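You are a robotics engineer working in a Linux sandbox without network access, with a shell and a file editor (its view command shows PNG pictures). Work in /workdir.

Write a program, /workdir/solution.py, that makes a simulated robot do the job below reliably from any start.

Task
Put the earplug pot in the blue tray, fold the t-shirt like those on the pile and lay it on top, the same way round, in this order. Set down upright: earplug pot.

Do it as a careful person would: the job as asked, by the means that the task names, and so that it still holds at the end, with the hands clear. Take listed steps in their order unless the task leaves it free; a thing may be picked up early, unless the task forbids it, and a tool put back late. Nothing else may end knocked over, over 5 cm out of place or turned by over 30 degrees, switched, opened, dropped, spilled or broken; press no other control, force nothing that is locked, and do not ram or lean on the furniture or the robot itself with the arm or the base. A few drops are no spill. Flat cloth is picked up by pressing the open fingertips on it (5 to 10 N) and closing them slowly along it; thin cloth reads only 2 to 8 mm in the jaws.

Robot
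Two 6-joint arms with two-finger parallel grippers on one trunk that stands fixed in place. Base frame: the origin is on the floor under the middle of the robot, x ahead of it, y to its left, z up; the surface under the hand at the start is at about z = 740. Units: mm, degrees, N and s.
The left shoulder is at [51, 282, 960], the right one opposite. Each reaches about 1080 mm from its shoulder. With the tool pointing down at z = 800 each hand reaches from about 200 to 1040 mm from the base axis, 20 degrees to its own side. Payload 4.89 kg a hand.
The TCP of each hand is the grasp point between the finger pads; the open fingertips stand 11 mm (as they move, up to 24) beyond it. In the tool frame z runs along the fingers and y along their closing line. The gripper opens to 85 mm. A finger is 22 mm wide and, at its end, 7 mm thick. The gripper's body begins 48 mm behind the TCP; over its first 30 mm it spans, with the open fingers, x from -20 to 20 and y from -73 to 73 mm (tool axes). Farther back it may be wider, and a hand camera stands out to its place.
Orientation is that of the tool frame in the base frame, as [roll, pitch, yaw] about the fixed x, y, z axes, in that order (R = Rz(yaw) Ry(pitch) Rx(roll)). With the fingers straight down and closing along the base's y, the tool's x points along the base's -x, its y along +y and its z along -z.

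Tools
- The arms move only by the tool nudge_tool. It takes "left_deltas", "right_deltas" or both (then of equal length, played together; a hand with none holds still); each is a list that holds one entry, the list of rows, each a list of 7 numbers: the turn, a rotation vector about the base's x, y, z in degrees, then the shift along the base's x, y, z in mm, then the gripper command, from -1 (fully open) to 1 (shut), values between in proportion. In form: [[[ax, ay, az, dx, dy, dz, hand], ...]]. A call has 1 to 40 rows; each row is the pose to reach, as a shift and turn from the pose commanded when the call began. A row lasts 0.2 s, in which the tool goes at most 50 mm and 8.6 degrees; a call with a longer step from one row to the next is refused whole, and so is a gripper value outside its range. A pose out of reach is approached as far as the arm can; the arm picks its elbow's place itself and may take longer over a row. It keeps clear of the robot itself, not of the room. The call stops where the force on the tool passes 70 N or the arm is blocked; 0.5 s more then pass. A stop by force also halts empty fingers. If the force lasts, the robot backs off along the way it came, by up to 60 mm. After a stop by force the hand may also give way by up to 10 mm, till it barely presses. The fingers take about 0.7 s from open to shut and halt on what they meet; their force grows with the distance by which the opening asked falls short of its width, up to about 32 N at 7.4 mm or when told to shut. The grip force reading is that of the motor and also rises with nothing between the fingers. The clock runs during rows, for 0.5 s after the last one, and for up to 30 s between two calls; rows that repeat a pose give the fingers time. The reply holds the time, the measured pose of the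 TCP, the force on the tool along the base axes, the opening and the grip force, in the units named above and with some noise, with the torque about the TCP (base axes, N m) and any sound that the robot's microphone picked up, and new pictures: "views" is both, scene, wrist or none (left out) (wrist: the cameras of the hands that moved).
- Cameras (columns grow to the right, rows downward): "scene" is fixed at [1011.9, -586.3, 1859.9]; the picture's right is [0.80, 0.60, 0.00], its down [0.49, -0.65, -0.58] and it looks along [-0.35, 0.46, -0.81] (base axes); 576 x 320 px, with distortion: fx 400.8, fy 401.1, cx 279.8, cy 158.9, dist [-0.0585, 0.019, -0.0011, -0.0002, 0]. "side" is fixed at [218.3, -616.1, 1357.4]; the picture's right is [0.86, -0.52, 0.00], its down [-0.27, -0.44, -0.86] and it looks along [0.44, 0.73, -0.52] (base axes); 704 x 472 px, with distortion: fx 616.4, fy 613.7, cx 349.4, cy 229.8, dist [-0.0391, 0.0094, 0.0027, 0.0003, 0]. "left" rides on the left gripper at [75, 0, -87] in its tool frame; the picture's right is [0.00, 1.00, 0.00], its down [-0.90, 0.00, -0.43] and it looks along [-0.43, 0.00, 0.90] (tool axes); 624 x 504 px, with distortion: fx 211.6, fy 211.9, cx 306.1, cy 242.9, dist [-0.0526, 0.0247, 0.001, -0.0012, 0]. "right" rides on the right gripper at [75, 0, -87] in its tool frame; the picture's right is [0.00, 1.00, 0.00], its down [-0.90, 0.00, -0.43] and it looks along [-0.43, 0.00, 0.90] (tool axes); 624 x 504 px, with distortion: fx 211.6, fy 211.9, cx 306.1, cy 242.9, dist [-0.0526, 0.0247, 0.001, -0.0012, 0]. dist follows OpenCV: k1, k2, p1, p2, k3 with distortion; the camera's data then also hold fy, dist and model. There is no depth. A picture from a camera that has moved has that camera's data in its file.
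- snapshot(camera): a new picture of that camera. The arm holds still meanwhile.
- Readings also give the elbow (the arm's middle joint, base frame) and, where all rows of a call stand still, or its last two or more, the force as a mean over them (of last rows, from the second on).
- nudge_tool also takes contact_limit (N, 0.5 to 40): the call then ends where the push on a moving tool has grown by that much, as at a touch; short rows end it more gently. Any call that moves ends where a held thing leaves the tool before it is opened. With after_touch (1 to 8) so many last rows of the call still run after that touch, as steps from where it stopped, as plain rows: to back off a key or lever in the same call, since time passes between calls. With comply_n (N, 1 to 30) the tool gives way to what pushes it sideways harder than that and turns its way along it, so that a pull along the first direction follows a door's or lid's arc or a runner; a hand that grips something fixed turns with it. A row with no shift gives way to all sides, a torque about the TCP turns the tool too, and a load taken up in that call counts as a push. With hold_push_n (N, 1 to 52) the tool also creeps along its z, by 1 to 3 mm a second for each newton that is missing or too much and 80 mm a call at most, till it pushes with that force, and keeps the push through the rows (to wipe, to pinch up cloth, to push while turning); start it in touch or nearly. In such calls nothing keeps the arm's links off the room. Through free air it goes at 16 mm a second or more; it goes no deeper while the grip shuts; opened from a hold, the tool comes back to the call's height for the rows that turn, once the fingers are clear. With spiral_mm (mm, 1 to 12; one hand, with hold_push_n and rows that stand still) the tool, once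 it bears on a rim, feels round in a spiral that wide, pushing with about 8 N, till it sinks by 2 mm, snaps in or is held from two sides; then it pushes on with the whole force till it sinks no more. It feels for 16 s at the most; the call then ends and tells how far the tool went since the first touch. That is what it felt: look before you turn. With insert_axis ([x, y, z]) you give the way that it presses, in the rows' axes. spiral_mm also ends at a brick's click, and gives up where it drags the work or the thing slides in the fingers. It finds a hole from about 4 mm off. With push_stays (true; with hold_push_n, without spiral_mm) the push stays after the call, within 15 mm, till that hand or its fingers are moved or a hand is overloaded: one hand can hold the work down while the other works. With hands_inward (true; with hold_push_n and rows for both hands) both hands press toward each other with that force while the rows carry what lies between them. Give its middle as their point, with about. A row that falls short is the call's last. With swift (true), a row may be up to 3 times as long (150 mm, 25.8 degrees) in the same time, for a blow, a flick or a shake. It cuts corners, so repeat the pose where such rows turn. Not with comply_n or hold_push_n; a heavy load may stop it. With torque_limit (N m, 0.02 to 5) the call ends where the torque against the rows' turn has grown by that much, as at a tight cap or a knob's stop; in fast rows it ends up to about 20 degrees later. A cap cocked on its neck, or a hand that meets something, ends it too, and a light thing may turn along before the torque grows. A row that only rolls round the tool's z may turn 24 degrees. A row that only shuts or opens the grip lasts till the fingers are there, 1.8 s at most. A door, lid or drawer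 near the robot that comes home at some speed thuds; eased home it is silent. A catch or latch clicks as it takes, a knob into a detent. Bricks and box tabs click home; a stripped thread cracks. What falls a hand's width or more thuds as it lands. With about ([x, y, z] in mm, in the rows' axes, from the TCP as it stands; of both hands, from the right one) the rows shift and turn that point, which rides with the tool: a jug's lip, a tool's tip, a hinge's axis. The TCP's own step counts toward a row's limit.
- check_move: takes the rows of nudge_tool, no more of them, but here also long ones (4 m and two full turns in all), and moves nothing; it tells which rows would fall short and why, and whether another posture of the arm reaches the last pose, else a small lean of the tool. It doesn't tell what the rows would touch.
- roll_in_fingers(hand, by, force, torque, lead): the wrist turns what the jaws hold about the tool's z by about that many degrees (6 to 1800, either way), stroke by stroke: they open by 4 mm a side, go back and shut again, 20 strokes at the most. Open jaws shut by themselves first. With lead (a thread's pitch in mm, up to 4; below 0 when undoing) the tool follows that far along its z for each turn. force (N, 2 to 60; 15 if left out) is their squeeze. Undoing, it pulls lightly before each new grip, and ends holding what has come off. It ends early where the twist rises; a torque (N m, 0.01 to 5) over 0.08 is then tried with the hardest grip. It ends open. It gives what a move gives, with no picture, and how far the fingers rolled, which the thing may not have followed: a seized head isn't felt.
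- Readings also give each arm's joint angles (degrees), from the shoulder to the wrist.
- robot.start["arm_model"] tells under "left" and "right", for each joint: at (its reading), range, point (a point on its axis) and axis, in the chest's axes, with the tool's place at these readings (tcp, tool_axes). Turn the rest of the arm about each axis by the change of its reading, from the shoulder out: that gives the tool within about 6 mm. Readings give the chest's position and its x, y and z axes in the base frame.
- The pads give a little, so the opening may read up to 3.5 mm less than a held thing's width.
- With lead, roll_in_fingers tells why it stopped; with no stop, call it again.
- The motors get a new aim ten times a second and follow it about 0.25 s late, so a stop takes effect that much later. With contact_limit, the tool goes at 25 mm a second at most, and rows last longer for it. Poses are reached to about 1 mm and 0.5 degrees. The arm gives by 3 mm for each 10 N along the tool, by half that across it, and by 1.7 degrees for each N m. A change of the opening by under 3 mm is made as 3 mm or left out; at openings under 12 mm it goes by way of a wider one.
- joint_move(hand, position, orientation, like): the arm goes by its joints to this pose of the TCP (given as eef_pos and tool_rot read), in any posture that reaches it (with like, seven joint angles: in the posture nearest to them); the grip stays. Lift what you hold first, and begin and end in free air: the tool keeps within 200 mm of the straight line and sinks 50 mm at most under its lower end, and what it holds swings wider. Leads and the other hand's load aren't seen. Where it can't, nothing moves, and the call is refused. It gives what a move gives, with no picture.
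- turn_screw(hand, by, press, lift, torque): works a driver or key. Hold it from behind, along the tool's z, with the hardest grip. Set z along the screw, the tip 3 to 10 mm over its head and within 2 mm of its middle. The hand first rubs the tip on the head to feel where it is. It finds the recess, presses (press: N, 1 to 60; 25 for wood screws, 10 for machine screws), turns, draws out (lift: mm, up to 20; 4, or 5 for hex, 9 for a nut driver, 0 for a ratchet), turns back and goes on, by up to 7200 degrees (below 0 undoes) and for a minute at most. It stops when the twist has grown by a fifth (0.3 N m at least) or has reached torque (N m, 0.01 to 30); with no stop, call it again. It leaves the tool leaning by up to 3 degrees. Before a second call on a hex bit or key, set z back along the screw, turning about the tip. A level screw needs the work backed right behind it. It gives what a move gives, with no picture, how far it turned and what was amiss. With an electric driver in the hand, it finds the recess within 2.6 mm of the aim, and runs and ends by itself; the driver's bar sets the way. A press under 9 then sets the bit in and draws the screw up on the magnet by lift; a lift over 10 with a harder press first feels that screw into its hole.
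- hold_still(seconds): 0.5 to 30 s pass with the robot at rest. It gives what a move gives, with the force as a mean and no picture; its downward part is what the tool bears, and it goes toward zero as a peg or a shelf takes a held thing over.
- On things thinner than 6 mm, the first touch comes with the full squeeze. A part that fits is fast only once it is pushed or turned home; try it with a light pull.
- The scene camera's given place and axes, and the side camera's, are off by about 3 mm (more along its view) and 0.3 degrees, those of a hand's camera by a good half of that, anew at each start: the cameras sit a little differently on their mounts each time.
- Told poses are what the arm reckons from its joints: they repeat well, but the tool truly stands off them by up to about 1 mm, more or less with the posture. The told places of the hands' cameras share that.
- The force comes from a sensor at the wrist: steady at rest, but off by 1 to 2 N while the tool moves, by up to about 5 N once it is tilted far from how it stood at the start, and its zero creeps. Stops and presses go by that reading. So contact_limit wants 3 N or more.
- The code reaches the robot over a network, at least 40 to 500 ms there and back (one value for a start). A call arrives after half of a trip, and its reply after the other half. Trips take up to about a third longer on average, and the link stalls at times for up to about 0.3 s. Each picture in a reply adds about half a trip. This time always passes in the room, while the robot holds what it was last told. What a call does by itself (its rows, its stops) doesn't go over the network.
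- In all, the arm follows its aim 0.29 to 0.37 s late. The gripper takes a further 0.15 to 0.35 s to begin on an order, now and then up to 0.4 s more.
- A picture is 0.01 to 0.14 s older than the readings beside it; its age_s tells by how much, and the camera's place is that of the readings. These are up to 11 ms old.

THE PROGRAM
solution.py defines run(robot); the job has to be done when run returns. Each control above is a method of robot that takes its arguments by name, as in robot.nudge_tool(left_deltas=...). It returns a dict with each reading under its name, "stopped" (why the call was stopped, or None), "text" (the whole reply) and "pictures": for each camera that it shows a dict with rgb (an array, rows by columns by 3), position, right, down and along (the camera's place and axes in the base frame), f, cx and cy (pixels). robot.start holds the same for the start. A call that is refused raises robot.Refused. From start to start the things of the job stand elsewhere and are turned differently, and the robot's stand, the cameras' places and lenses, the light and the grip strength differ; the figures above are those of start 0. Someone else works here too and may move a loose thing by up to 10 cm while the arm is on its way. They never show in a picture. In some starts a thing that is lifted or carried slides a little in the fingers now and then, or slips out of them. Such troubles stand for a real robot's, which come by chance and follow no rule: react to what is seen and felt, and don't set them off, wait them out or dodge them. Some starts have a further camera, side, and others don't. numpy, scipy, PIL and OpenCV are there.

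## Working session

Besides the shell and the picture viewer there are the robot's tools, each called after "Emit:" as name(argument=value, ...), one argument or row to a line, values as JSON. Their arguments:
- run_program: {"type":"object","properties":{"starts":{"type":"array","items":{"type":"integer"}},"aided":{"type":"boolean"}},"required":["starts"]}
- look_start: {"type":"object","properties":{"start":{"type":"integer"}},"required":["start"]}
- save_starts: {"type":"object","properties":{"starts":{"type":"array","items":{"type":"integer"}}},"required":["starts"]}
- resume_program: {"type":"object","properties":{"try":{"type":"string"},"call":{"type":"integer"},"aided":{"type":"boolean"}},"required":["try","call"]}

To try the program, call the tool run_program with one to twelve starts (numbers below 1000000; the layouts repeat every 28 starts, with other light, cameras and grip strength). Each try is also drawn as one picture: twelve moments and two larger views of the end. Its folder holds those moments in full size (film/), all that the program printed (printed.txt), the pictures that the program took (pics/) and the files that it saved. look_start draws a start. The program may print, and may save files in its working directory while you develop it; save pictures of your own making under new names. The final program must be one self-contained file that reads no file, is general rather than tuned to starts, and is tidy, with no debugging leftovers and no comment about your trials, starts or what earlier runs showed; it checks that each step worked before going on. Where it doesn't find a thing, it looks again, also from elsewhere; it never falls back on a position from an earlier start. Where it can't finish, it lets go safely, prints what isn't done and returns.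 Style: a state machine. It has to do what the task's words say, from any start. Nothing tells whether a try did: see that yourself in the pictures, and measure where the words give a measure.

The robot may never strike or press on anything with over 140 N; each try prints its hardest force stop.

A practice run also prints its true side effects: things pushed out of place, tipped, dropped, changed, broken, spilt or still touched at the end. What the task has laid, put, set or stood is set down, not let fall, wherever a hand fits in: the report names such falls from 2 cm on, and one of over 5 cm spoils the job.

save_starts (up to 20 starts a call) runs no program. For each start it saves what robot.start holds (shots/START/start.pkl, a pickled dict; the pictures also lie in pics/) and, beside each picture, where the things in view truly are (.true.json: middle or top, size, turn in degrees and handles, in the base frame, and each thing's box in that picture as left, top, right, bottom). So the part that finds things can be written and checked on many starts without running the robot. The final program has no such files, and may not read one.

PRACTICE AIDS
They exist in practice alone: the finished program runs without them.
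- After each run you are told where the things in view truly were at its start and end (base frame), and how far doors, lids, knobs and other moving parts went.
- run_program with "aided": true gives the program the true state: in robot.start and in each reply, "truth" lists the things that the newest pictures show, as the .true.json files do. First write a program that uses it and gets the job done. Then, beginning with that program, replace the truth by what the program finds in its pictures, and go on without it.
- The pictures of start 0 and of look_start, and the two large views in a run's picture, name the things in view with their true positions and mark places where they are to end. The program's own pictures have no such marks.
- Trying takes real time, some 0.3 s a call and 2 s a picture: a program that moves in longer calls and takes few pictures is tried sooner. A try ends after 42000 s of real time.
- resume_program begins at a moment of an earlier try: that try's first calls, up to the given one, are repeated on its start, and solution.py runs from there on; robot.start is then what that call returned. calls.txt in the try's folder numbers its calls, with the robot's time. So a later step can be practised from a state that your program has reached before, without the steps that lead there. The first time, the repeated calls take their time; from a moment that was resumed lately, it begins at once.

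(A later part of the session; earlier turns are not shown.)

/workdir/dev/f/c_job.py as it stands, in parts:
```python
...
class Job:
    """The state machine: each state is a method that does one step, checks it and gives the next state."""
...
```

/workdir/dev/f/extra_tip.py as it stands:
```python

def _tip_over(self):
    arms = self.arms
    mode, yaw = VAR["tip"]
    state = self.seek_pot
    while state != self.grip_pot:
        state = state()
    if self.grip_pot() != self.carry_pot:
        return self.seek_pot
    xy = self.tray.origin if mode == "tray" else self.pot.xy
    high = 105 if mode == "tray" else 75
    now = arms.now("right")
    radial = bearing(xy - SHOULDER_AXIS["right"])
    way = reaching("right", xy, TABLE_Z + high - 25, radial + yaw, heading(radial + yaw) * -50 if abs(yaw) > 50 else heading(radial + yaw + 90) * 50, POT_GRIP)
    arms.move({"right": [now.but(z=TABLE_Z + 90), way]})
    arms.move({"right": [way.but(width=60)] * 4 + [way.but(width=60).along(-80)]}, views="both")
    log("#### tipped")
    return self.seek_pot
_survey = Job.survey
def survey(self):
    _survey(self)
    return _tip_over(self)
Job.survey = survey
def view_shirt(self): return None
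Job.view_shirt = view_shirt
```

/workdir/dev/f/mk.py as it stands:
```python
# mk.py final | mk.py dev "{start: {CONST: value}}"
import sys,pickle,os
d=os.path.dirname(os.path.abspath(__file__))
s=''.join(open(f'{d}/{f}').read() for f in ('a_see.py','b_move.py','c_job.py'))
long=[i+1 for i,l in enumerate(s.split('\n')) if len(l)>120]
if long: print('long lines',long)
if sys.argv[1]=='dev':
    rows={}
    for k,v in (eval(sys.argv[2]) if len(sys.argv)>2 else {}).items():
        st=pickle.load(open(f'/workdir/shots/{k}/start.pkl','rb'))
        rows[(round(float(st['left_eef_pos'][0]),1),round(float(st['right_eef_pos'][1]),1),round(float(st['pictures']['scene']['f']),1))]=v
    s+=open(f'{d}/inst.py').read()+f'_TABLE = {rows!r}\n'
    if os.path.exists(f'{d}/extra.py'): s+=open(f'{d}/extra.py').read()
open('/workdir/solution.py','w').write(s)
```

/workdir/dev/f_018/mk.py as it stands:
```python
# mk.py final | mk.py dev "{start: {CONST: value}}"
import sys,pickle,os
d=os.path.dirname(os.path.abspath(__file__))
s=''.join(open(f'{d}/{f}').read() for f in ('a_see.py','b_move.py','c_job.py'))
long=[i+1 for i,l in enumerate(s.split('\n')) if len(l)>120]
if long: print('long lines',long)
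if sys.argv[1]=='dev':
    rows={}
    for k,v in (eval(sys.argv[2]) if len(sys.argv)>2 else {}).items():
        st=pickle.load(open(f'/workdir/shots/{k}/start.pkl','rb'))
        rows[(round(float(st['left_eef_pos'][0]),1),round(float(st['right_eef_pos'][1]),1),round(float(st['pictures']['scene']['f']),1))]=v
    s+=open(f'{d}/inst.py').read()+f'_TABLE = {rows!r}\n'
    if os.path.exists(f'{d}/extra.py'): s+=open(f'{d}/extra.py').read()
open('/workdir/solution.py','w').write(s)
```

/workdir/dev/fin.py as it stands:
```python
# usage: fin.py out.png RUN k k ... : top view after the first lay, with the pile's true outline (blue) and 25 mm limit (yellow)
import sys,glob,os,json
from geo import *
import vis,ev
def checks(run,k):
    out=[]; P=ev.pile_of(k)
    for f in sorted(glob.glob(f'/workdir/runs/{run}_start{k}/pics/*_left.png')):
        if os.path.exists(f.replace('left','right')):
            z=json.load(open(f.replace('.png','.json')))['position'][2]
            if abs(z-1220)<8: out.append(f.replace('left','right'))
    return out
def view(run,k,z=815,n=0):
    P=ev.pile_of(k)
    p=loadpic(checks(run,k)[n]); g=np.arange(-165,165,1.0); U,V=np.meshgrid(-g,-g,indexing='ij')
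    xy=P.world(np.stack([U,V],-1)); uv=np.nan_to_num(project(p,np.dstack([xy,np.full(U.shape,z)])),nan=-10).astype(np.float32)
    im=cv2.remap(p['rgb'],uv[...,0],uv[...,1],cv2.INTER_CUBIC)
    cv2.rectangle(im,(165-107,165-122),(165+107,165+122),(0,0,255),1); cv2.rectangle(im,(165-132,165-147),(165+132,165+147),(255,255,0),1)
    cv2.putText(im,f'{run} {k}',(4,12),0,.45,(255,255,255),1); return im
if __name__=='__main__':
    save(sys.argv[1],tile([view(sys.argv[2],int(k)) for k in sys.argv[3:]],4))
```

```bash
cd /workdir/runs; for k in 38 32; do echo "--- $k"; sed -n '/#### tipped/,$p' 021_start$k/log.txt | grep -v "^==" | grep -v "^found" | sed 's/| r/\n      r/; s/FAIL stopped in row [0-9]* (right hand): the force on the tool changed.*/TOUCH/' | grep -v "^      r\|aim_at_pot" | cut -c1-150; done
```

```text
--- 38
#### tipped
pot ([888.4, -144.7], 94) lean 15
  t=38.3 (84) grip_pot: r [908,-149,768] d[0,-1,16] s783 F[-0.4,-0.2,0.9] w51.2 g0.6 TOUCH
      true earplug pot (891, -146, 761, 89)
  t=41.0 (91) leave_pot: r [908,-149,843] d[0,0,0] s795 F[0.1,0.0,-0.5] w51.2 g0.1  
pot ([889.9, -146.7], 94) lean 15
  t=48.3 (108) grip_pot: r [908,-149,769] d[0,1,17] s782 F[0.4,-0.1,1.0] w51.2 g0.8 TOUCH
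      true earplug pot (889, -146, 760, 89)
  t=51.0 (119) leave_pot: r [908,-149,844] d[0,0,0] s794 F[0.4,-0.3,-0.7] w51.2 g0.1  
pot ([890.6, -146.6], 94) lean 15
  t=58.4 (135) grip_pot: r [909,-150,769] d[1,0,17] s782 F[-0.2,0.3,1.9] w51.2 g0.1 TOUCH
  t=61.0 (142) leave_pot: r [908,-149,844] d[-1,0,0] s796 F[0.0,-0.1,-0.2] w51.2 g0.0  
pot ([889.5, -146.3], 94) lean 15
  t=68.4 (159) grip_pot: r [908,-149,768] d[0,1,16] s782 F[-0.1,-0.5,1.7] w51.2 g0.9 TOUCH
  t=71.1 (166) leave_pot: r [908,-149,843] d[1,0,0] s795 F[0.7,-0.4,-0.4] w51.2 g0.0  
pot ([890.3, -146.5], 98) lean 15
  t=80.0 (187) grip_pot: r [909,-151,770] d[1,-2,18] s782 F[0.8,-0.3,0.3] w51.2 g0.1 TOUCH
      true earplug pot (888, -142, 763, 83)
      true blue tray (916, -148, 757, 0)
  t=82.6 (195) leave_pot: r [909,-151,845] d[0,0,0] s794 F[0.0,0.0,-0.4] w51.2 g0.0  
      true earplug pot (899, -142, 761, 89)
pot ([900.5, -142.9], 96) lean 15
  t=97.1 (222) grip_pot: r [909,-146,770] d[0,-2,18] s785 F[0.0,-0.2,0.4] w51.2 g0.2 TOUCH
      true earplug pot (892, -139, 762, 85)
      true blue tray (917, -145, 757, 0)
  t=99.8 (229) leave_pot: r [909,-145,845] d[0,1,0] s798 F[0.5,-0.1,-0.4] w51.2 g0.0  
      true earplug pot (902, -138, 761, 89)
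pot ([902.3, -140.3], 100) lean 15
  t=108.5 (246) grip_pot: r [910,-142,752] d[0,0,0] s786 F[0.0,0.0,-0.5] w51.2 g0.2  
  t=110.6 (252) grip_pot: r [910,-141,753] d[0,1,1] s786 F[0.0,0.3,2.0] w31.2 g17.9  
      true earplug pot (910, -136, 760, 88)
  t=115.1 (263) right_pot: r [533,50,795] d[0,-1,-1] s563 F[0.6,-0.6,-0.1] w31.2 g18.1  
      true earplug pot (529, 48, 802, 88)
  t=116.3 (266) set_pot: r [532,52,788] d[-1,1,0] s562 F[0.5,-0.6,-0.4] w31.2 g18.4  
      true earplug pot (529, 49, 796, 88)
  t=119.3 (286) set_pot: r [533,52,750] d[1,1,13] s556 F[0.4,-0.3,2.0] w31.2 g17.8 TOUCH
      true earplug pot (530, 49, 757, 88)
  t=123.0 (301) leave_pot: r [533,51,825] d[0,0,0] s569 F[0.4,-0.2,-1.0] w46.3 g0.1  
      true earplug pot (531, 50, 759, 89)
pot ([532.5, 50.8], 224) lean 15
  t=130.6 (317) grip_pot: r [533,51,748] d[0,0,0] s556 F[0.4,0.2,-0.1] w52.5 g0.0  
  t=132.7 (325) grip_pot: r [533,51,749] d[0,0,1] s556 F[0.1,0.0,-0.6] w31.7 g18.1  
  t=135.5 (336) right_pot: r [533,52,795] d[0,0,-1] s563 F[0.2,0.0,-0.7] w31.7 g17.9  
      true earplug pot (533, 49, 806, 89)
  t=136.8 (339) set_pot: r [532,51,788] d[-1,0,0] s562 F[0.5,-0.5,0.1] w31.7 g17.7  
      true earplug pot (532, 48, 798, 89)
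  t=139.9 (360) set_pot: r [532,51,747] d[0,0,10] s556 F[-0.4,-0.1,1.4] w31.7 g18.2 TOUCH
      true earplug pot (533, 49, 758, 89)
  t=143.6 (377) leave_pot: r [533,51,822] d[0,0,0] s568 F[0.8,-0.5,-0.1] w46.0 g0.1  
pot ([532.5, 50.6], 272) lean 15
  t=150.2 (391) grip_pot: r [533,30,796] d[0,0,1] s462 F[0.5,-0.6,-0.7] w55.1 g0.0  
  t=153.5 (397) grip_pot: r [533,55,752] d[0,0,0] s474 F[0.0,-0.7,-0.8] w55.1 g0.1  
  t=155.6 (410) grip_pot: r [532,54,752] d[0,-1,0] s474 F[0.4,0.0,0.2] w31.7 g18.5  
  t=159.5 (423) right_pot: r [533,44,812] d[0,0,0] s755 F[0.1,0.9,-0.7] w31.7 g18.0  
      true earplug pot (533, 50, 818, 1)
  t=160.7 (427) set_pot: r [534,43,802] d[0,0,-1] s754 F[0.5,0.3,-0.5] w31.7 g18.0  
      true earplug pot (533, 50, 809, 1)
  t=163.8 (447) set_pot: r [534,43,762] d[0,0,9] s752 F[0.6,0.6,2.1] w31.7 g18.3 TOUCH
      true earplug pot (533, 50, 768, 0)
  t=167.4 (460) leave_pot: r [534,44,836] d[0,0,0] s756 F[0.0,1.3,-1.1] w46.3 g0.0  
pot ([532.7, 50.3], None) lean 0
  t=177.6 (481) grip_pot: r [533,50,756] d[1,0,-1] s557 F[0.3,-0.1,0.2] w66.3 g0.0  
  t=179.9 (486) grip_pot: r [532,51,757] d[0,0,0] s557 F[0.9,0.5,-0.3] w33.3 g22.8  
  t=184.4 (501) carry_pot: r [908,-145,804] d[0,0,0] s789 F[0.5,0.2,-0.4] w33.3 g22.5  
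      true earplug pot (908, -145, 816, 0)
  t=186.3 (509) carry_pot: r [920,-147,804] d[0,0,0] s799 F[-0.2,-0.4,0.3] w33.3 g22.0  
      true earplug pot (920, -147, 816, 0)
  t=188.0 (514) set_pot: r [917,-146,800] d[0,0,0] s797 F[0.7,-0.1,0.4] w33.3 g22.1  
      true earplug pot (917, -146, 812, 0)
  t=191.2 (524) set_pot: r [918,-146,758] d[0,0,9] s792 F[-0.2,0.0,2.4] w33.3 g22.8 TOUCH
      true earplug pot (917, -146, 770, 0)
  t=194.9 (533) leave_pot: r [917,-146,833] d[-1,0,0] s801 F[0.1,0.8,0.4] w46.0 g0.0  
--- 32
#### tipped
pot ([812.9, -218.2], 94) lean 0
  t=30.0 (71) grip_pot: r [813,-218,751] d[0,0,-1] s670 F[-0.4,0.6,0.0] w51.6 g0.1  
  t=31.8 (75) grip_pot: r [813,-218,752] d[0,0,0] s670 F[-1.0,1.0,0.8] w31.6 g18.3  
      true earplug pot (813, -218, 761, 89)
  t=36.6 (87) right_pot: r [515,163,821] d[0,0,0] s640 F[-0.1,0.8,-0.4] w31.6 g18.2  
      true earplug pot (516, 163, 830, 88)
  t=37.8 (90) set_pot: r [516,162,788] d[1,-1,0] s634 F[-0.5,-0.3,0.0] w31.6 g18.8  
      true earplug pot (517, 162, 797, 88)
  t=40.6 (112) set_pot: r [515,163,749] d[0,0,12] s629 F[-0.8,-0.4,2.3] w31.6 g18.3 TOUCH
      true earplug pot (516, 162, 758, 88)
  t=44.0 (128) leave_pot: r [515,163,824] d[0,0,-1] s642 F[0.0,0.2,0.0] w46.4 g0.2  
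pot ([514.5, 158.4], 332) lean 0
  t=50.7 (143) grip_pot: r [515,159,748] d[0,0,0] s626 F[-1.0,0.5,0.4] w52.4 g0.1  
  t=52.5 (152) grip_pot: r [515,159,748] d[0,0,0] s626 F[-0.1,-0.2,0.9] w31.2 g18.2  
      true earplug pot (514, 159, 759, 88)
  t=54.7 (162) right_pot: r [515,163,797] d[0,0,1] s636 F[-1.3,0.0,0.4] w31.2 g17.6  
      true earplug pot (515, 163, 807, 88)
  t=55.6 (164) set_pot: r [515,163,788] d[-1,0,0] s634 F[-0.7,0.0,0.2] w31.2 g17.8  
      true earplug pot (515, 163, 799, 89)
  t=58.6 (185) set_pot: r [515,163,747] d[0,1,10] s629 F[-1.1,0.8,1.8] w31.2 g17.6 TOUCH
      true earplug pot (515, 164, 758, 88)
  t=61.7 (206) leave_pot: r [515,163,821] d[0,-1,0] s640 F[-0.5,0.9,-0.1] w46.0 g0.0  
      true earplug pot (513, 162, 759, 89)
pot ([511.1, 162.9], 294) lean 0
  t=71.4 (226) grip_pot: r [520,143,796] d[0,-1,1] s568 F[2.9,0.4,-0.8] w56.0 g0.1  
  t=74.4 (233) grip_pot: r [509,167,751] d[0,0,-1] s573 F[2.5,-0.1,-0.2] w56.0 g0.2  
  t=76.2 (243) grip_pot: r [510,167,752] d[0,0,0] s573 F[1.7,0.6,-0.6] w31.2 g17.9  
  t=79.7 (264) right_pot: r [518,156,813] d[0,0,1] s773 F[-6.1,1.8,0.0] w31.2 g17.9  
      true earplug pot (516, 162, 819, 4)
  t=80.7 (267) set_pot: r [519,156,803] d[0,0,-1] s772 F[-5.3,1.3,0.4] w31.2 g18.6  
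      true earplug pot (516, 161, 809, 4)
  t=83.6 (293) set_pot: r [519,155,761] d[0,-1,9] s771 F[-5.0,3.0,1.3] w31.2 g18.8 TOUCH
      true earplug pot (516, 161, 768, 4)
  t=87.0 (306) leave_pot: r [518,156,837] d[-1,1,0] s774 F[-5.9,1.5,-0.5] w46.4 g0.0  
      true earplug pot (516, 162, 770, 0)
pot ([516.3, 159.5], None) lean 0
  t=96.1 (326) grip_pot: r [516,160,757] d[0,0,0] s628 F[-1.5,-0.3,0.0] w66.8 g0.1  
  t=98.6 (338) grip_pot: r [516,160,757] d[0,0,0] s628 F[-0.2,0.3,0.2] w33.6 g18.5  
      true earplug pot (515, 160, 771, 1)
  t=103.4 (353) carry_pot: r [825,-239,829] d[1,0,0] s688 F[-1.2,0.7,-0.2] w33.6 g18.6  
      true earplug pot (823, -239, 842, 1)
  t=104.8 (357) set_pot: r [818,-239,800] d[0,0,0] s676 F[-0.4,0.8,-0.4] w33.6 g18.7  
      true earplug pot (816, -239, 813, 1)
  t=107.8 (364) set_pot: r [818,-238,756] d[0,0,8] s670 F[-1.3,1.0,0.3] w33.2 g18.3 TOUCH
      true earplug pot (816, -238, 770, 1)
  t=111.0 (372) leave_pot: r [818,-238,832] d[0,0,0] s682 F[-0.8,-0.5,-1.1] w46.0 g0.1  
```

```bash
cd /workdir/dev/f; python - <<'E'
s=open('extra_tip.py').read()
s=s[:s.index('_survey = Job.survey')]+'''_survey = Job.survey
def survey(self):
    r = _survey(self)
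    return _tip_over(self) if "tip" in VAR else r
Job.survey = survey
'''
open('extra.py','w').write(s); open('extra_tipfull.py','w').write(s)
E
python mk.py dev "{29:dict(tip=('here',90)),32:dict(tip=('tray',90)),38:dict(tip=('tray',30))}"; rm extra.py
```

```text
(no output)
```

Emit:
run_program(
  starts=[29,32,38,112,114,115,117,118,119,121,123,125],
  aided=true,
)

```text
start 29: the program ran to its end; ended at 236 s after 83 calls; force stops 0; side effects: none; picture: runs/022_start29/film.png
truly, at the start (base frame, mm): earplug pot middle [820.0, -6.0, 766.0], turned -150.0 degrees; tray top [698.0, -205.0, 744.0], turned -90.0 degrees; small t-shirt middle [680.0, 362.0, 742.0], its own corners (two of the hem, then the upper outer ends) [[417.0, 185.0, 742.0], [424.0, 549.0, 742.0], [813.0, 633.0, 743.0], [801.0, 85.0, 742.0]], the middle of its top edge [904.0, 357.0, 742.0], 100% lying open; folded t-shirt middle [482.0, -114.0, 792.0], turned -91.0 degrees; folded t-shirt middle [487.0, -108.0, 771.0], turned -90.0 degrees; blue tray middle [698.0, -205.0, 757.0], turned -90.0 degrees; folded t-shirt middle [480.0, -117.0, 750.0], turned -92.0 degrees; carton middle [1000.0, -250.0, 810.0], turned -94.0 degrees
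truly, at the end (base frame, mm): earplug pot middle [698.0, -205.0, 770.0], turned 56.0 degrees; tray top [698.0, -205.0, 744.0], turned -90.0 degrees; small t-shirt middle [477.0, -106.0, 812.0], its own corners (two of the hem, then the upper outer ends) [[573.0, -27.0, 809.0], [577.0, -187.0, 808.0], [534.0, -78.0, 807.0], [522.0, -138.0, 812.0]], the middle of its top edge [608.0, -100.0, 795.0], 31% lying open; folded t-shirt middle [482.0, -114.0, 792.0], turned -91.0 degrees; folded t-shirt middle [487.0, -108.0, 771.0], turned -90.0 degrees; folded t-shirt middle [480.0, -117.0, 750.0], turned -92.0 degrees; blue tray middle [698.0, -205.0, 757.0], turned -90.0 degrees
Done.

start 32: the program ran to its end; ended at 147 s after 45 calls; force stops 0; side effects: ww plugs was dropped, not set down; earplug pot was let fall 5 cm into its place; picture: runs/022_start32/film.png
truly, at the start (base frame, mm): earplug pot middle [803.0, -99.0, 766.0], turned 36.0 degrees; tray top [819.0, -235.0, 744.0], turned -86.0 degrees; small t-shirt middle [669.0, 282.0, 742.0], its own corners (two of the hem, then the upper outer ends) [[400.0, 114.0, 742.0], [419.0, 478.0, 742.0], [810.0, 550.0, 743.0], [781.0, 2.0, 743.0]], the middle of its top edge [893.0, 271.0, 742.0], 100% lying open; folded t-shirt middle [547.0, -110.0, 792.0], turned -93.0 degrees; blue tray middle [819.0, -235.0, 757.0], turned -86.0 degrees; folded t-shirt middle [551.0, -106.0, 771.0], turned -92.0 degrees; folded t-shirt middle [545.0, -114.0, 750.0], turned -94.0 degrees; carton middle [1050.0, -300.0, 810.0], turned -94.0 degrees
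truly, at the end (base frame, mm): earplug pot middle [824.0, -247.0, 770.0], turned 137.0 degrees; tray top [819.0, -235.0, 744.0], turned -86.0 degrees; small t-shirt middle [542.0, -113.0, 813.0], its own corners (two of the hem, then the upper outer ends) [[638.0, -66.0, 817.0], [634.0, -175.0, 808.0], [604.0, -95.0, 808.0], [607.0, -145.0, 816.0]], the middle of its top edge [671.0, -122.0, 797.0], 29% lying open; folded t-shirt middle [547.0, -110.0, 792.0], turned -93.0 degrees; folded t-shirt middle [551.0, -106.0, 771.0], turned -92.0 degrees; folded t-shirt middle [545.0, -114.0, 750.0], turned -94.0 degrees; blue tray middle [819.0, -235.0, 757.0], turned -86.0 degrees
Done.

start 38: the program ran to its end; ended at 251 s after 71 calls; force stops 0; side effects: none; picture: runs/022_start38/film.png
truly, at the start (base frame, mm): earplug pot middle [686.0, -187.0, 766.0], turned -9.0 degrees; tray top [916.0, -151.0, 744.0], turned 82.0 degrees; small t-shirt middle [685.0, 170.0, 742.0], its own corners (two of the hem, then the upper outer ends) [[437.0, -28.0, 742.0], [414.0, 336.0, 742.0], [794.0, 452.0, 743.0], [829.0, -96.0, 743.0]], the middle of its top edge [909.0, 184.0, 742.0], 100% lying open; folded t-shirt middle [585.0, -369.0, 792.0], turned -104.0 degrees; folded t-shirt middle [590.0, -372.0, 771.0], turned -103.0 degrees; folded t-shirt middle [583.0, -375.0, 750.0], turned -106.0 degrees; blue tray middle [916.0, -151.0, 757.0], turned 82.0 degrees
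truly, at the end (base frame, mm): earplug pot middle [916.0, -152.0, 770.0], turned -143.0 degrees; tray top [916.0, -151.0, 744.0], turned 82.0 degrees; small t-shirt middle [581.0, -371.0, 813.0], its own corners (two of the hem, then the upper outer ends) [[683.0, -336.0, 806.0], [656.0, -468.0, 808.0], [661.0, -364.0, 808.0], [621.0, -430.0, 821.0]], the middle of its top edge [706.0, -410.0, 793.0], 30% lying open; folded t-shirt middle [585.0, -369.0, 792.0], turned -104.0 degrees; folded t-shirt middle [590.0, -372.0, 771.0], turned -103.0 degrees; folded t-shirt middle [583.0, -375.0, 750.0], turned -106.0 degrees
Done.

start 112: the program ran to its end; ended at 143 s after 44 calls; force stops 0; side effects: none; picture: runs/022_start112/film.png
truly, at the start (base frame, mm): earplug pot middle [800.0, -77.0, 766.0], turned -107.0 degrees; tray top [749.0, -209.0, 744.0], turned -67.0 degrees; small t-shirt middle [587.0, 255.0, 742.0], its own corners (two of the hem, then the upper outer ends) [[340.0, 55.0, 742.0], [316.0, 419.0, 742.0], [695.0, 537.0, 743.0], [732.0, -11.0, 743.0]], the middle of its top edge [810.0, 270.0, 742.0], 100% lying open; folded t-shirt middle [497.0, -256.0, 792.0], turned -84.0 degrees; folded t-shirt middle [504.0, -244.0, 771.0], turned -83.0 degrees; folded t-shirt middle [499.0, -253.0, 750.0], turned -85.0 degrees; blue tray middle [749.0, -209.0, 757.0], turned -67.0 degrees
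truly, at the end (base frame, mm): earplug pot middle [748.0, -209.0, 770.0], turned -117.0 degrees; tray top [749.0, -209.0, 744.0], turned -67.0 degrees; small t-shirt middle [492.0, -264.0, 813.0], its own corners (two of the hem, then the upper outer ends) [[578.0, -201.0, 807.0], [586.0, -330.0, 809.0], [548.0, -238.0, 809.0], [558.0, -286.0, 821.0]], the middle of its top edge [625.0, -251.0, 791.0], 31% lying open; folded t-shirt middle [497.0, -256.0, 792.0], turned -84.0 degrees; folded t-shirt middle [504.0, -244.0, 771.0], turned -83.0 degrees; folded t-shirt middle [499.0, -253.0, 750.0], turned -85.0 degrees; blue tray middle [749.0, -209.0, 757.0], turned -67.0 degrees
Done.

start 114: the program ran to its end; ended at 146 s after 45 calls; force stops 0; side effects: none; picture: runs/022_start114/film.png
truly, at the start (base frame, mm): earplug pot middle [733.0, -162.0, 766.0], turned -133.0 degrees; tray top [772.0, -320.0, 744.0], turned -98.0 degrees; small t-shirt middle [638.0, 222.0, 742.0], its own corners (two of the hem, then the upper outer ends) [[378.0, 40.0, 742.0], [379.0, 405.0, 742.0], [765.0, 496.0, 743.0], [764.0, -53.0, 743.0]], the middle of its top edge [862.0, 221.0, 742.0], 100% lying open; folded t-shirt middle [511.0, -250.0, 792.0], turned -91.0 degrees; blue tray middle [772.0, -320.0, 757.0], turned -98.0 degrees; folded t-shirt middle [516.0, -244.0, 771.0], turned -90.0 degrees; folded t-shirt middle [510.0, -253.0, 750.0], turned -92.0 degrees
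truly, at the end (base frame, mm): earplug pot middle [772.0, -323.0, 770.0], turned -132.0 degrees; tray top [772.0, -320.0, 744.0], turned -98.0 degrees; small t-shirt middle [508.0, -255.0, 813.0], its own corners (two of the hem, then the upper outer ends) [[613.0, -183.0, 807.0], [609.0, -344.0, 806.0], [575.0, -226.0, 807.0], [562.0, -287.0, 815.0]], the middle of its top edge [633.0, -253.0, 801.0], 30% lying open; folded t-shirt middle [511.0, -250.0, 792.0], turned -91.0 degrees; folded t-shirt middle [516.0, -244.0, 771.0], turned -90.0 degrees; folded t-shirt middle [510.0, -253.0, 750.0], turned -92.0 degrees; blue tray middle [772.0, -320.0, 757.0], turned -98.0 degrees
Done.

start 115: the program ran to its end; ended at 144 s after 45 calls; force stops 0; side effects: none; picture: runs/022_start115/film.png
truly, at the start (base frame, mm): earplug pot middle [638.0, -101.0, 766.0], turned 96.0 degrees; tray top [863.0, -170.0, 744.0], turned -84.0 degrees; small t-shirt middle [686.0, 234.0, 742.0], its own corners (two of the hem, then the upper outer ends) [[418.0, 65.0, 742.0], [435.0, 429.0, 742.0], [826.0, 503.0, 743.0], [800.0, -46.0, 742.0]], the middle of its top edge [910.0, 224.0, 742.0], 100% lying open; folded t-shirt middle [521.0, -281.0, 792.0], turned -85.0 degrees; folded t-shirt middle [528.0, -271.0, 771.0], turned -84.0 degrees; folded t-shirt middle [524.0, -280.0, 750.0], turned -87.0 degrees; blue tray middle [863.0, -170.0, 757.0], turned -84.0 degrees
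truly, at the end (base frame, mm): earplug pot middle [862.0, -169.0, 770.0], turned 56.0 degrees; tray top [863.0, -170.0, 744.0], turned -84.0 degrees; small t-shirt middle [514.0, -281.0, 815.0], its own corners (two of the hem, then the upper outer ends) [[604.0, -217.0, 807.0], [617.0, -333.0, 807.0], [568.0, -256.0, 812.0], [586.0, -296.0, 826.0]], the middle of its top edge [642.0, -267.0, 801.0], 29% lying open; folded t-shirt middle [521.0, -281.0, 792.0], turned -85.0 degrees; folded t-shirt middle [528.0, -271.0, 771.0], turned -84.0 degrees; folded t-shirt middle [524.0, -280.0, 750.0], turned -87.0 degrees
Done.

start 117: the program ran to its end; ended at 170 s after 44 calls; force stops 0; side effects: none; picture: runs/022_start117/film.png
truly, at the start (base frame, mm): earplug pot middle [928.0, -233.0, 766.0], turned -62.0 degrees; tray top [754.0, -304.0, 744.0], turned 75.0 degrees; small t-shirt middle [633.0, 183.0, 742.0], its own corners (two of the hem, then the upper outer ends) [[367.0, 10.0, 742.0], [380.0, 374.0, 742.0], [770.0, 452.0, 743.0], [750.0, -96.0, 743.0]], the middle of its top edge [857.0, 174.0, 742.0], 100% lying open; folded t-shirt middle [520.0, -308.0, 792.0], turned -88.0 degrees; folded t-shirt middle [527.0, -300.0, 771.0], turned -87.0 degrees; folded t-shirt middle [520.0, -309.0, 750.0], turned -89.0 degrees; blue tray middle [754.0, -304.0, 757.0], turned 75.0 degrees
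truly, at the end (base frame, mm): earplug pot middle [751.0, -304.0, 770.0], turned -62.0 degrees; tray top [754.0, -304.0, 744.0], turned 75.0 degrees; small t-shirt middle [515.0, -309.0, 815.0], its own corners (two of the hem, then the upper outer ends) [[601.0, -249.0, 820.0], [612.0, -365.0, 804.0], [570.0, -274.0, 808.0], [565.0, -345.0, 828.0]], the middle of its top edge [643.0, -296.0, 796.0], 29% lying open; folded t-shirt middle [520.0, -308.0, 792.0], turned -88.0 degrees; folded t-shirt middle [527.0, -300.0, 771.0], turned -87.0 degrees; folded t-shirt middle [520.0, -309.0, 750.0], turned -89.0 degrees; blue tray middle [754.0, -304.0, 757.0], turned 75.0 degrees
Stopped: the t-shirt doesn't lie on the pile face up and the same way round
Not done: laying the t-shirt neatly on the pile.

start 118: the program ran to its end; ended at 164 s after 45 calls; force stops 0; side effects: none; picture: runs/022_start118/film.png
truly, at the start (base frame, mm): earplug pot middle [853.0, -108.0, 766.0], turned -40.0 degrees; tray top [770.0, -310.0, 744.0], turned -114.0 degrees; small t-shirt middle [709.0, 213.0, 742.0], its own corners (two of the hem, then the upper outer ends) [[448.0, 32.0, 742.0], [451.0, 397.0, 742.0], [838.0, 486.0, 743.0], [834.0, -62.0, 743.0]], the middle of its top edge [933.0, 211.0, 742.0], 100% lying open; folded t-shirt middle [528.0, -282.0, 792.0], turned -85.0 degrees; folded t-shirt middle [535.0, -271.0, 771.0], turned -83.0 degrees; blue tray middle [770.0, -310.0, 757.0], turned -114.0 degrees; folded t-shirt middle [530.0, -280.0, 750.0], turned -86.0 degrees
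truly, at the end (base frame, mm): earplug pot middle [771.0, -313.0, 770.0], turned -40.0 degrees; tray top [770.0, -310.0, 744.0], turned -114.0 degrees; small t-shirt middle [522.0, -284.0, 814.0], its own corners (two of the hem, then the upper outer ends) [[612.0, -227.0, 807.0], [615.0, -344.0, 807.0], [575.0, -238.0, 812.0], [589.0, -310.0, 815.0]], the middle of its top edge [653.0, -271.0, 795.0], 30% lying open; folded t-shirt middle [528.0, -282.0, 792.0], turned -85.0 degrees; folded t-shirt middle [535.0, -271.0, 771.0], turned -83.0 degrees; folded t-shirt middle [530.0, -280.0, 750.0], turned -86.0 degrees; blue tray middle [770.0, -310.0, 757.0], turned -114.0 degrees
Done.

start 119: the program ran to its end; ended at 147 s after 45 calls; force stops 0; side effects: none; picture: runs/022_start119/film.png
truly, at the start (base frame, mm): earplug pot middle [898.0, -224.0, 766.0], turned -129.0 degrees; tray top [803.0, -370.0, 744.0], turned -75.0 degrees; small t-shirt middle [703.0, 130.0, 742.0], its own corners (two of the hem, then the upper outer ends) [[437.0, -44.0, 742.0], [450.0, 321.0, 742.0], [839.0, 399.0, 743.0], [820.0, -149.0, 743.0]], the middle of its top edge [927.0, 122.0, 742.0], 100% lying open; folded t-shirt middle [578.0, -292.0, 792.0], turned -92.0 degrees; folded t-shirt middle [582.0, -288.0, 771.0], turned -91.0 degrees; folded t-shirt middle [576.0, -296.0, 750.0], turned -93.0 degrees; blue tray middle [803.0, -370.0, 757.0], turned -75.0 degrees
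truly, at the end (base frame, mm): earplug pot middle [808.0, -368.0, 770.0], turned -132.0 degrees; tray top [803.0, -370.0, 744.0], turned -75.0 degrees; small t-shirt middle [574.0, -301.0, 814.0], its own corners (two of the hem, then the upper outer ends) [[687.0, -249.0, 813.0], [677.0, -361.0, 812.0], [629.0, -271.0, 808.0], [616.0, -352.0, 823.0]], the middle of its top edge [698.0, -307.0, 802.0], 29% lying open; folded t-shirt middle [578.0, -292.0, 792.0], turned -92.0 degrees; folded t-shirt middle [582.0, -288.0, 771.0], turned -91.0 degrees; folded t-shirt middle [576.0, -296.0, 750.0], turned -93.0 degrees; blue tray middle [803.0, -370.0, 757.0], turned -75.0 degrees
Done.

start 121: the program ran to its end; ended at 146 s after 44 calls; force stops 0; side effects: none; picture: runs/022_start121/film.png
truly, at the start (base frame, mm): earplug pot middle [789.0, -69.0, 766.0], turned 152.0 degrees; tray top [771.0, -194.0, 744.0], turned -96.0 degrees; small t-shirt middle [595.0, 275.0, 742.0], its own corners (two of the hem, then the upper outer ends) [[325.0, 109.0, 742.0], [347.0, 473.0, 742.0], [738.0, 542.0, 743.0], [705.0, -6.0, 743.0]], the middle of its top edge [819.0, 262.0, 742.0], 100% lying open; folded t-shirt middle [501.0, -198.0, 792.0], turned -97.0 degrees; folded t-shirt middle [505.0, -198.0, 771.0], turned -96.0 degrees; folded t-shirt middle [499.0, -205.0, 750.0], turned -98.0 degrees; blue tray middle [771.0, -194.0, 757.0], turned -96.0 degrees
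truly, at the end (base frame, mm): earplug pot middle [770.0, -196.0, 770.0], turned 111.0 degrees; tray top [771.0, -194.0, 744.0], turned -96.0 degrees; small t-shirt middle [493.0, -202.0, 814.0], its own corners (two of the hem, then the upper outer ends) [[587.0, -171.0, 816.0], [577.0, -290.0, 807.0], [564.0, -186.0, 808.0], [560.0, -234.0, 815.0]], the middle of its top edge [625.0, -210.0, 797.0], 31% lying open; folded t-shirt middle [501.0, -198.0, 792.0], turned -97.0 degrees; folded t-shirt middle [505.0, -198.0, 771.0], turned -96.0 degrees; folded t-shirt middle [499.0, -205.0, 750.0], turned -98.0 degrees; blue tray middle [771.0, -194.0, 757.0], turned -96.0 degrees
Done.

start 123: the program ran to its end; ended at 144 s after 46 calls; force stops 0; side effects: none; picture: runs/022_start123/film.png
truly, at the start (base frame, mm): earplug pot middle [652.0, 11.0, 766.0], turned -32.0 degrees; tray top [820.0, -202.0, 744.0], turned -83.0 degrees; small t-shirt middle [702.0, 281.0, 742.0], its own corners (two of the hem, then the upper outer ends) [[449.0, 90.0, 742.0], [436.0, 454.0, 742.0], [819.0, 560.0, 743.0], [838.0, 11.0, 743.0]], the middle of its top edge [926.0, 289.0, 742.0], 100% lying open; folded t-shirt middle [558.0, -166.0, 792.0], turned -90.0 degrees; folded t-shirt middle [565.0, -160.0, 771.0], turned -89.0 degrees; folded t-shirt middle [557.0, -168.0, 750.0], turned -91.0 degrees; blue tray middle [820.0, -202.0, 757.0], turned -83.0 degrees
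truly, at the end (base frame, mm): earplug pot middle [822.0, -200.0, 770.0], turned 18.0 degrees; tray top [820.0, -202.0, 744.0], turned -83.0 degrees; small t-shirt middle [551.0, -159.0, 814.0], its own corners (two of the hem, then the upper outer ends) [[650.0, -97.0, 807.0], [639.0, -229.0, 806.0], [613.0, -122.0, 819.0], [619.0, -173.0, 826.0]], the middle of its top edge [680.0, -150.0, 800.0], 31% lying open; folded t-shirt middle [558.0, -166.0, 792.0], turned -90.0 degrees; folded t-shirt middle [565.0, -160.0, 771.0], turned -89.0 degrees; folded t-shirt middle [557.0, -168.0, 750.0], turned -91.0 degrees; blue tray middle [820.0, -202.0, 757.0], turned -83.0 degrees
Done.

start 125: the program ran to its end; ended at 151 s after 45 calls; force stops 0; side effects: none; picture: runs/022_start125/film.png
truly, at the start (base frame, mm): earplug pot middle [827.0, -234.0, 766.0], turned 160.0 degrees; tray top [824.0, -370.0, 744.0], turned -78.0 degrees; small t-shirt middle [689.0, 161.0, 742.0], its own corners (two of the hem, then the upper outer ends) [[430.0, -23.0, 742.0], [428.0, 342.0, 742.0], [815.0, 436.0, 743.0], [817.0, -113.0, 742.0]], the middle of its top edge [913.0, 162.0, 742.0], 100% lying open; folded t-shirt middle [588.0, -362.0, 792.0], turned -92.0 degrees; folded t-shirt middle [593.0, -358.0, 771.0], turned -91.0 degrees; folded t-shirt middle [587.0, -366.0, 750.0], turned -93.0 degrees; blue tray middle [824.0, -370.0, 757.0], turned -78.0 degrees
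truly, at the end (base frame, mm): earplug pot middle [824.0, -371.0, 770.0], turned 169.0 degrees; tray top [824.0, -370.0, 744.0], turned -78.0 degrees; small t-shirt middle [581.0, -364.0, 813.0], its own corners (two of the hem, then the upper outer ends) [[678.0, -313.0, 820.0], [688.0, -440.0, 807.0], [648.0, -331.0, 812.0], [634.0, -398.0, 819.0]], the middle of its top edge [704.0, -363.0, 803.0], 29% lying open; folded t-shirt middle [588.0, -362.0, 792.0], turned -92.0 degrees; folded t-shirt middle [593.0, -358.0, 771.0], turned -91.0 degrees; folded t-shirt middle [587.0, -366.0, 750.0], turned -93.0 degrees; blue tray middle [824.0, -370.0, 757.0], turned -78.0 degrees
Done.
```

```bash
cd /workdir/dev; python fin.py o.png 022 29 32 38 112 114 115 117 118 119 121 123 125; python ev.py 022 29 32 38 112 114 115 118 119 121 123 125 | cut -c1-230; cd ../runs; for d in 022_*; do echo "$d $(grep -h '^side 1' $d/log.txt | grep -o '{-1[^}]*}' | tail -1)"; done; cut -c1-200 022_start117/log.txt | grep -v "^==\|^hanging\|^full" | tail -42
```

```text
29 seen [-5.  0.] cen [-5.  8.] neck [126.  16.] top 835 cor [[-107, -105, 813], [122, -98, 810], [108, 120, 803], [-125, 103, 813]] hem [[89, 89], [96, -71]]
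32 seen [-2. -4.] cen [-5. -3.] neck [124.  -5.] top 832 cor [[-123, -96, 817], [116, -110, 802], [109, 110, 805], [-116, 95, 820]] hem [[89, 49], [90, -60]]
38 seen [ 0. -1.] cen [-3. -3.] neck [127. -11.] top 830 cor [[-119, -88, 812], [114, -114, 795], [122, 94, 802], [-121, 92, 818]] hem [[87, 56], [93, -79]]
112 seen [ 1. -2.] cen [-6. -7.] neck [128.  -8.] top 833 cor [[-116, -106, 808], [117, -113, 795], [117, 106, 805], [-120, 94, 813]] hem [[86, 46], [81, -83]]
114 seen [ 1. -5.] cen [-3. -5.] neck [122.  -1.] top 834 cor [[-116, -95, 811], [113, -116, 805], [104, 111, 818], [-116, 94, 826]] hem [[101, 69], [100, -92]]
115 seen [ 1. -1.] cen [-7.  1.] neck [122.   3.] top 834 cor [[-121, -94, 816], [116, -102, 805], [110, 108, 808], [-120, 95, 819]] hem [[88, 57], [91, -60]]
118 seen [-0. -3.] cen [-6. -1.] neck [125.   0.] top 836 cor [[-113, -101, 821], [117, -105, 802], [111, 116, 801], [-119, 94, 816]] hem [[88, 47], [81, -69]]
119 seen [ 2. -2.] cen [-4. -9.] neck [120. -11.] top 833 cor [[-116, -104, 818], [107, -121, 809], [111, 99, 818], [-109, 95, 821]] hem [[107, 47], [101, -66]]
121 seen [ 1. -4.] cen [-7. -5.] neck [125.   3.] top 833 cor [[-120, -96, 820], [110, -122, 802], [110, 107, 802], [-124, 93, 819]] hem [[82, 37], [87, -82]]
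123 seen [1. 1.] cen [-7.  7.] neck [122.  16.] top 834 cor [[-111, -97, 822], [119, -88, 808], [97, 125, 789], [-121, 95, 813]] hem [[92, 69], [81, -63]]
125 seen [-5. -4.] cen [-8. -2.] neck [115.   3.] top 835 cor [[-119, -97, 808], [106, -111, 811], [95, 115, 808], [-122, 93, 823]] hem [[87, 52], [102, -74]]
022_start112 {-1: (104.7, 108.6, 109.4), 1: (99.4, 101.1, 101.7)}
022_start114 {-1: (102.2, 103.9, 104.9), 1: (94.9, 96.2, 97.1)}
022_start115 {-1: (98.7, 101.8, 105.0), 1: (97.7, 98.4, 96.2)}
022_start117 {-1: (98.3, 101.1, 102.6), 1: (99.7, 99.9, 96.8)}
022_start118 {-1: (101.7, 105.5, 108.5), 1: (96.2, 95.5, 94.4)}
022_start119 {-1: (99.2, 99.0, 97.3), 1: (94.6, 100.2, 103.4)}
022_start121 {-1: (97.9, 102.0, 104.1), 1: (96.3, 98.5, 98.9)}
022_start123 {-1: (100.9, 104.6, 107.7), 1: (97.1, 96.8, 94.2)}
022_start125 {-1: (99.2, 102.1, 103.5), 1: (99.8, 96.8, 94.7)}
022_start29 {-1: (108.1, 116.1, 114.7), 1: (96.6, 97.3, 96.4)}
022_start32 {-1: (98.1, 102.9, 106.7), 1: (98.5, 100.8, 100.0)}
022_start38 {-1: (92.7, 98.4, 100.6), 1: (104.7, 100.9, 95.3)}
side -1 [370.4, 186.7] -2.1 {-1: (99.0, 101.1, 101.5), 1: (180.6, 181.4, 272.0)} ({cen: [632,211,744], cor: [[769,448,742],[379,370,742],[368,90,743],[843,77,750]], top: 775, own: [[372,155,756],[379,
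  t=61.0 (579) fold_side/pinch: l [726,424,744] d[1,0,-1] s554 F[0.7,0.2,-0.3] w34.0 g0.0 | r [397,358,744] d[1,0,-1] s738 F[0.7,0.4,0.2] w34.0 g0.0  
  t=65.0 (698) fold_side/pinch: l [734,411,742] d[0,0,-2] s564 F[-2.3,1.9,7.0] w3.2 g34.7 | r [397,343,742] d[1,0,-2] s725 F[0.3,2.6,5.7] w4.5 g12.3  
  t=68.9 (840) fold_side/carry: l [725,156,765] d[0,0,-3] s663 F[-1.6,2.7,2.8] w3.2 g34.7 | r [391,230,755] d[-1,-1,-3] s506 F[-0.1,0.2,-0.2] w4.0 g11.6  
  t=73.8 (929) fold_side/release: l [724,131,812] d[0,0,0] s681 F[-1.5,1.7,2.7] w0.0 g26.3 | r [391,205,802] d[1,0,-1] s484 F[0.7,0.6,0.1] w0.0 g27.1  
  t=77.9 (942) see_cloth/look: l [635,180,1149] d[-1,0,0] s683 F[-0.1,1.1,-0.5] w85.2 g0.1 | r [566,-310,1050] d[0,0,1] s535 F[0.7,0.9,0.0] w84.8 g0.1  
side 1 [368.2, 185.3] -1.34 {-1: (98.3, 101.1, 102.6), 1: (99.7, 99.9, 96.8)} ({cen: [629,179,748], cor: [[856,251,746],[374,284,752],[368,89,743],[842,81,750]], top: 785, own: [[372,155,756],[375,218
  t=82.8 (973) fold_half/pinch: l [378,261,747] d[0,0,0] s212 F[0.2,0.3,0.9] w35.5 g0.1 | r [376,112,746] d[0,0,-1] s496 F[1.6,1.1,0.3] w36.0 g0.0  
  t=86.8 (1196) fold_half/pinch: l [395,260,744] d[1,-1,-2] s226 F[-1.7,-0.2,7.3] w3.5 g34.7 | r [392,112,744] d[0,1,-3] s503 F[-0.8,1.7,5.5] w4.5 g6.3  
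  t=91.9 (1468) fold_half/carry: l [820,244,766] d[-1,0,-2] s722 F[-1.0,-0.1,0.8] w3.2 g35.1 | r [816,96,765] d[0,-1,-3] s790 F[0.0,0.7,1.2] w4.5 g5.5  
  t=96.7 (1590) fold_half/release: l [829,245,820] d[0,1,0] s738 F[-0.6,0.5,-0.1] w0.0 g26.5 | r [820,81,817] d[-1,0,0] s787 F[0.1,1.0,-0.2] w0.0 g25.7  
  t=100.6 (1604) see_cloth/look: l [795,173,1028] d[0,-1,-1] s744 F[-0.1,0.8,0.6] w85.2 g0.0 | r [566,-310,1049] d[0,1,0] s535 F[0.7,0.7,-0.9] w85.2 g0.1  
pack [740.6, 174.5] -0.46 (242.4, 200.4) 0.92 ({cen: [732,176,754], cor: [[849,84,749],[855,263,747],[623,272,756],[626,78,745]], top: 781, own: [[837,130,746],[832,226,746],[779,145,759],[771,220,745
folded True
  t=106.4 (1634) turn_round: l [741,176,749] d[0,1,0] s614 F[-0.7,0.5,1.2] w85.2 g0.0  
  t=113.7 (2016) turn_round: l [671,135,736] d[0,-1,-13] s563 F[0.5,0.2,7.5] w86.5 g2.5  
  t=115.6 (2100) see_cloth/look: l [672,135,844] d[-53,0,-185] s698 F[-0.5,0.4,0.1] w85.2 g0.1 | r [566,-310,1049] d[0,1,0] s535 F[0.5,1.1,-0.6] w85.2 g0.0 FAIL stopped in row 4 (left hand): the held 
  t=119.3 (2112) see_cloth/look: l [725,135,1029] d[0,1,0] s698 F[-0.6,0.7,0.2] w85.2 g0.2 | r [566,-310,1049] d[0,1,0] s535 F[0.5,1.5,-0.4] w85.2 g0.0  
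pack [662.4, 131.7] -179.6 (248.4, 196.9) 0.91 ({cen: [675,132,753], cor: [[785,38,756],[782,229,754],[557,223,749],[549,47,751]], top: 780, own: [[569,170,746],[577,86,746],[627,159,755],[636,88,745]
pile [521.1, -310.7] 3.5 (236.4, 208.5) 798.0 True
  t=124.0 (2136) lift_pack/pinch: l [771,210,752] d[0,-1,0] s665 F[-0.3,0.4,0.7] w50.0 g0.1 | r [773,54,752] d[0,0,0] s747 F[-0.4,0.5,0.9] w49.5 g0.0  
  t=128.5 (2403) lift_pack/pinch: l [748,209,748] d[0,0,-4] s642 F[1.3,-0.7,5.6] w8.8 g21.6 | r [750,55,748] d[0,1,-4] s726 F[2.2,1.8,5.1] w7.2 g11.7  
  t=131.8 (2603) lift_pack/carry: l [635,208,976] d[-1,0,-3] s607 F[-0.7,-1.1,-0.3] w7.5 g17.9 | r [637,53,975] d[-1,0,-3] s687 F[0.3,0.9,-0.7] w7.2 g11.2  
  t=136.9 (2900) lay_pack/carry: l [654,-222,1043] d[0,0,-1] s788 F[0.2,-1.2,-0.5] w7.5 g18.3 | r [664,-383,1044] d[1,0,0] s602 F[0.7,1.9,-0.1] w7.2 g10.8  
  t=141.8 (3218) lay_pack/carry: l [427,-235,823] d[0,0,1] s604 F[0.8,1.0,1.2] w7.5 g17.7 | r [436,-396,822] d[0,1,0] s182 F[2.6,2.0,0.1] w7.2 g10.6  
  t=148.1 (3486) lay_pack/release: l [380,-237,872] d[0,0,0] s599 F[-0.3,1.0,1.1] w0.0 g28.6 | r [398,-399,874] d[-1,0,0] s202 F[1.3,0.7,-0.4] w0.0 g26.8  
  t=150.4 (3494) pat_pack: l [422,-236,861] d[1,0,1] s658 F[-0.6,0.2,1.2] w24.5 g0.1 | r [432,-398,860] d[1,-1,0] s297 F[0.5,1.1,-0.3] w24.0 g0.1  
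  t=153.8 (3664) pat_pack: l [420,-236,812] d[-1,-1,10] s645 F[-0.3,-0.5,3.0] w24.5 g0.3 | r [431,-397,811] d[0,0,9] s269 F[0.2,0.7,3.0] w24.0 g0.4 FAIL stopped in row 12 (left hand): the force on the
  t=155.5 (3752) pat_pack: l [422,-235,860] d[1,1,0] s658 F[-0.3,0.4,0.4] w24.5 g0.0 | r [431,-397,860] d[0,1,0] s297 F[0.6,1.4,-1.5] w24.0 g0.0  
  t=157.8 (3759) pat_pack: l [475,-232,859] d[0,0,-1] s682 F[-0.7,0.3,0.3] w40.5 g0.1 | r [484,-394,861] d[0,0,1] s345 F[0.8,0.2,0.2] w40.0 g0.2  
  t=161.4 (3869) pat_pack: l [474,-233,810] d[0,0,8] s670 F[-0.3,0.2,3.0] w40.5 g0.1 | r [484,-395,810] d[0,-1,8] s322 F[0.3,0.7,2.5] w40.0 g0.0 FAIL stopped in row 12 (left hand): the force on the to
  t=163.1 (3938) pat_pack: l [473,-233,860] d[-1,0,0] s682 F[-0.3,0.5,0.2] w40.5 g0.0 | r [483,-394,859] d[-1,0,-1] s345 F[1.0,1.3,-1.1] w40.0 g0.1  
  t=167.0 (3953) check_pile/look: l [635,184,1109] d[0,1,0] s656 F[-1.3,0.2,-0.3] w85.2 g0.1 | r [566,-310,1049] d[0,0,0] s535 F[0.5,1.0,0.1] w85.2 g0.0  
Traceback (most recent call last):
  File "solution.py", line 1270, in new
    try: r = old(self, *a, **k)
             ~~~^^^^^^^^^^^^^^^
  File "solution.py", line 1197, in check_pile
    raise Unfinished("the t-shirt doesn't lie on the pile face up and the same way round")
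<run_path>.Unfinished: the t-shirt doesn't lie on the pile face up and the same way round

  t=169.4 (3959) let_go: l [635,183,1109] d[0,0,0] s655 F[-1.0,0.1,-0.3] w85.2 g0.0 | r [566,-311,1049] d[0,0,0] s536 F[0.3,1.0,0.2] w85.2 g0.1  
```

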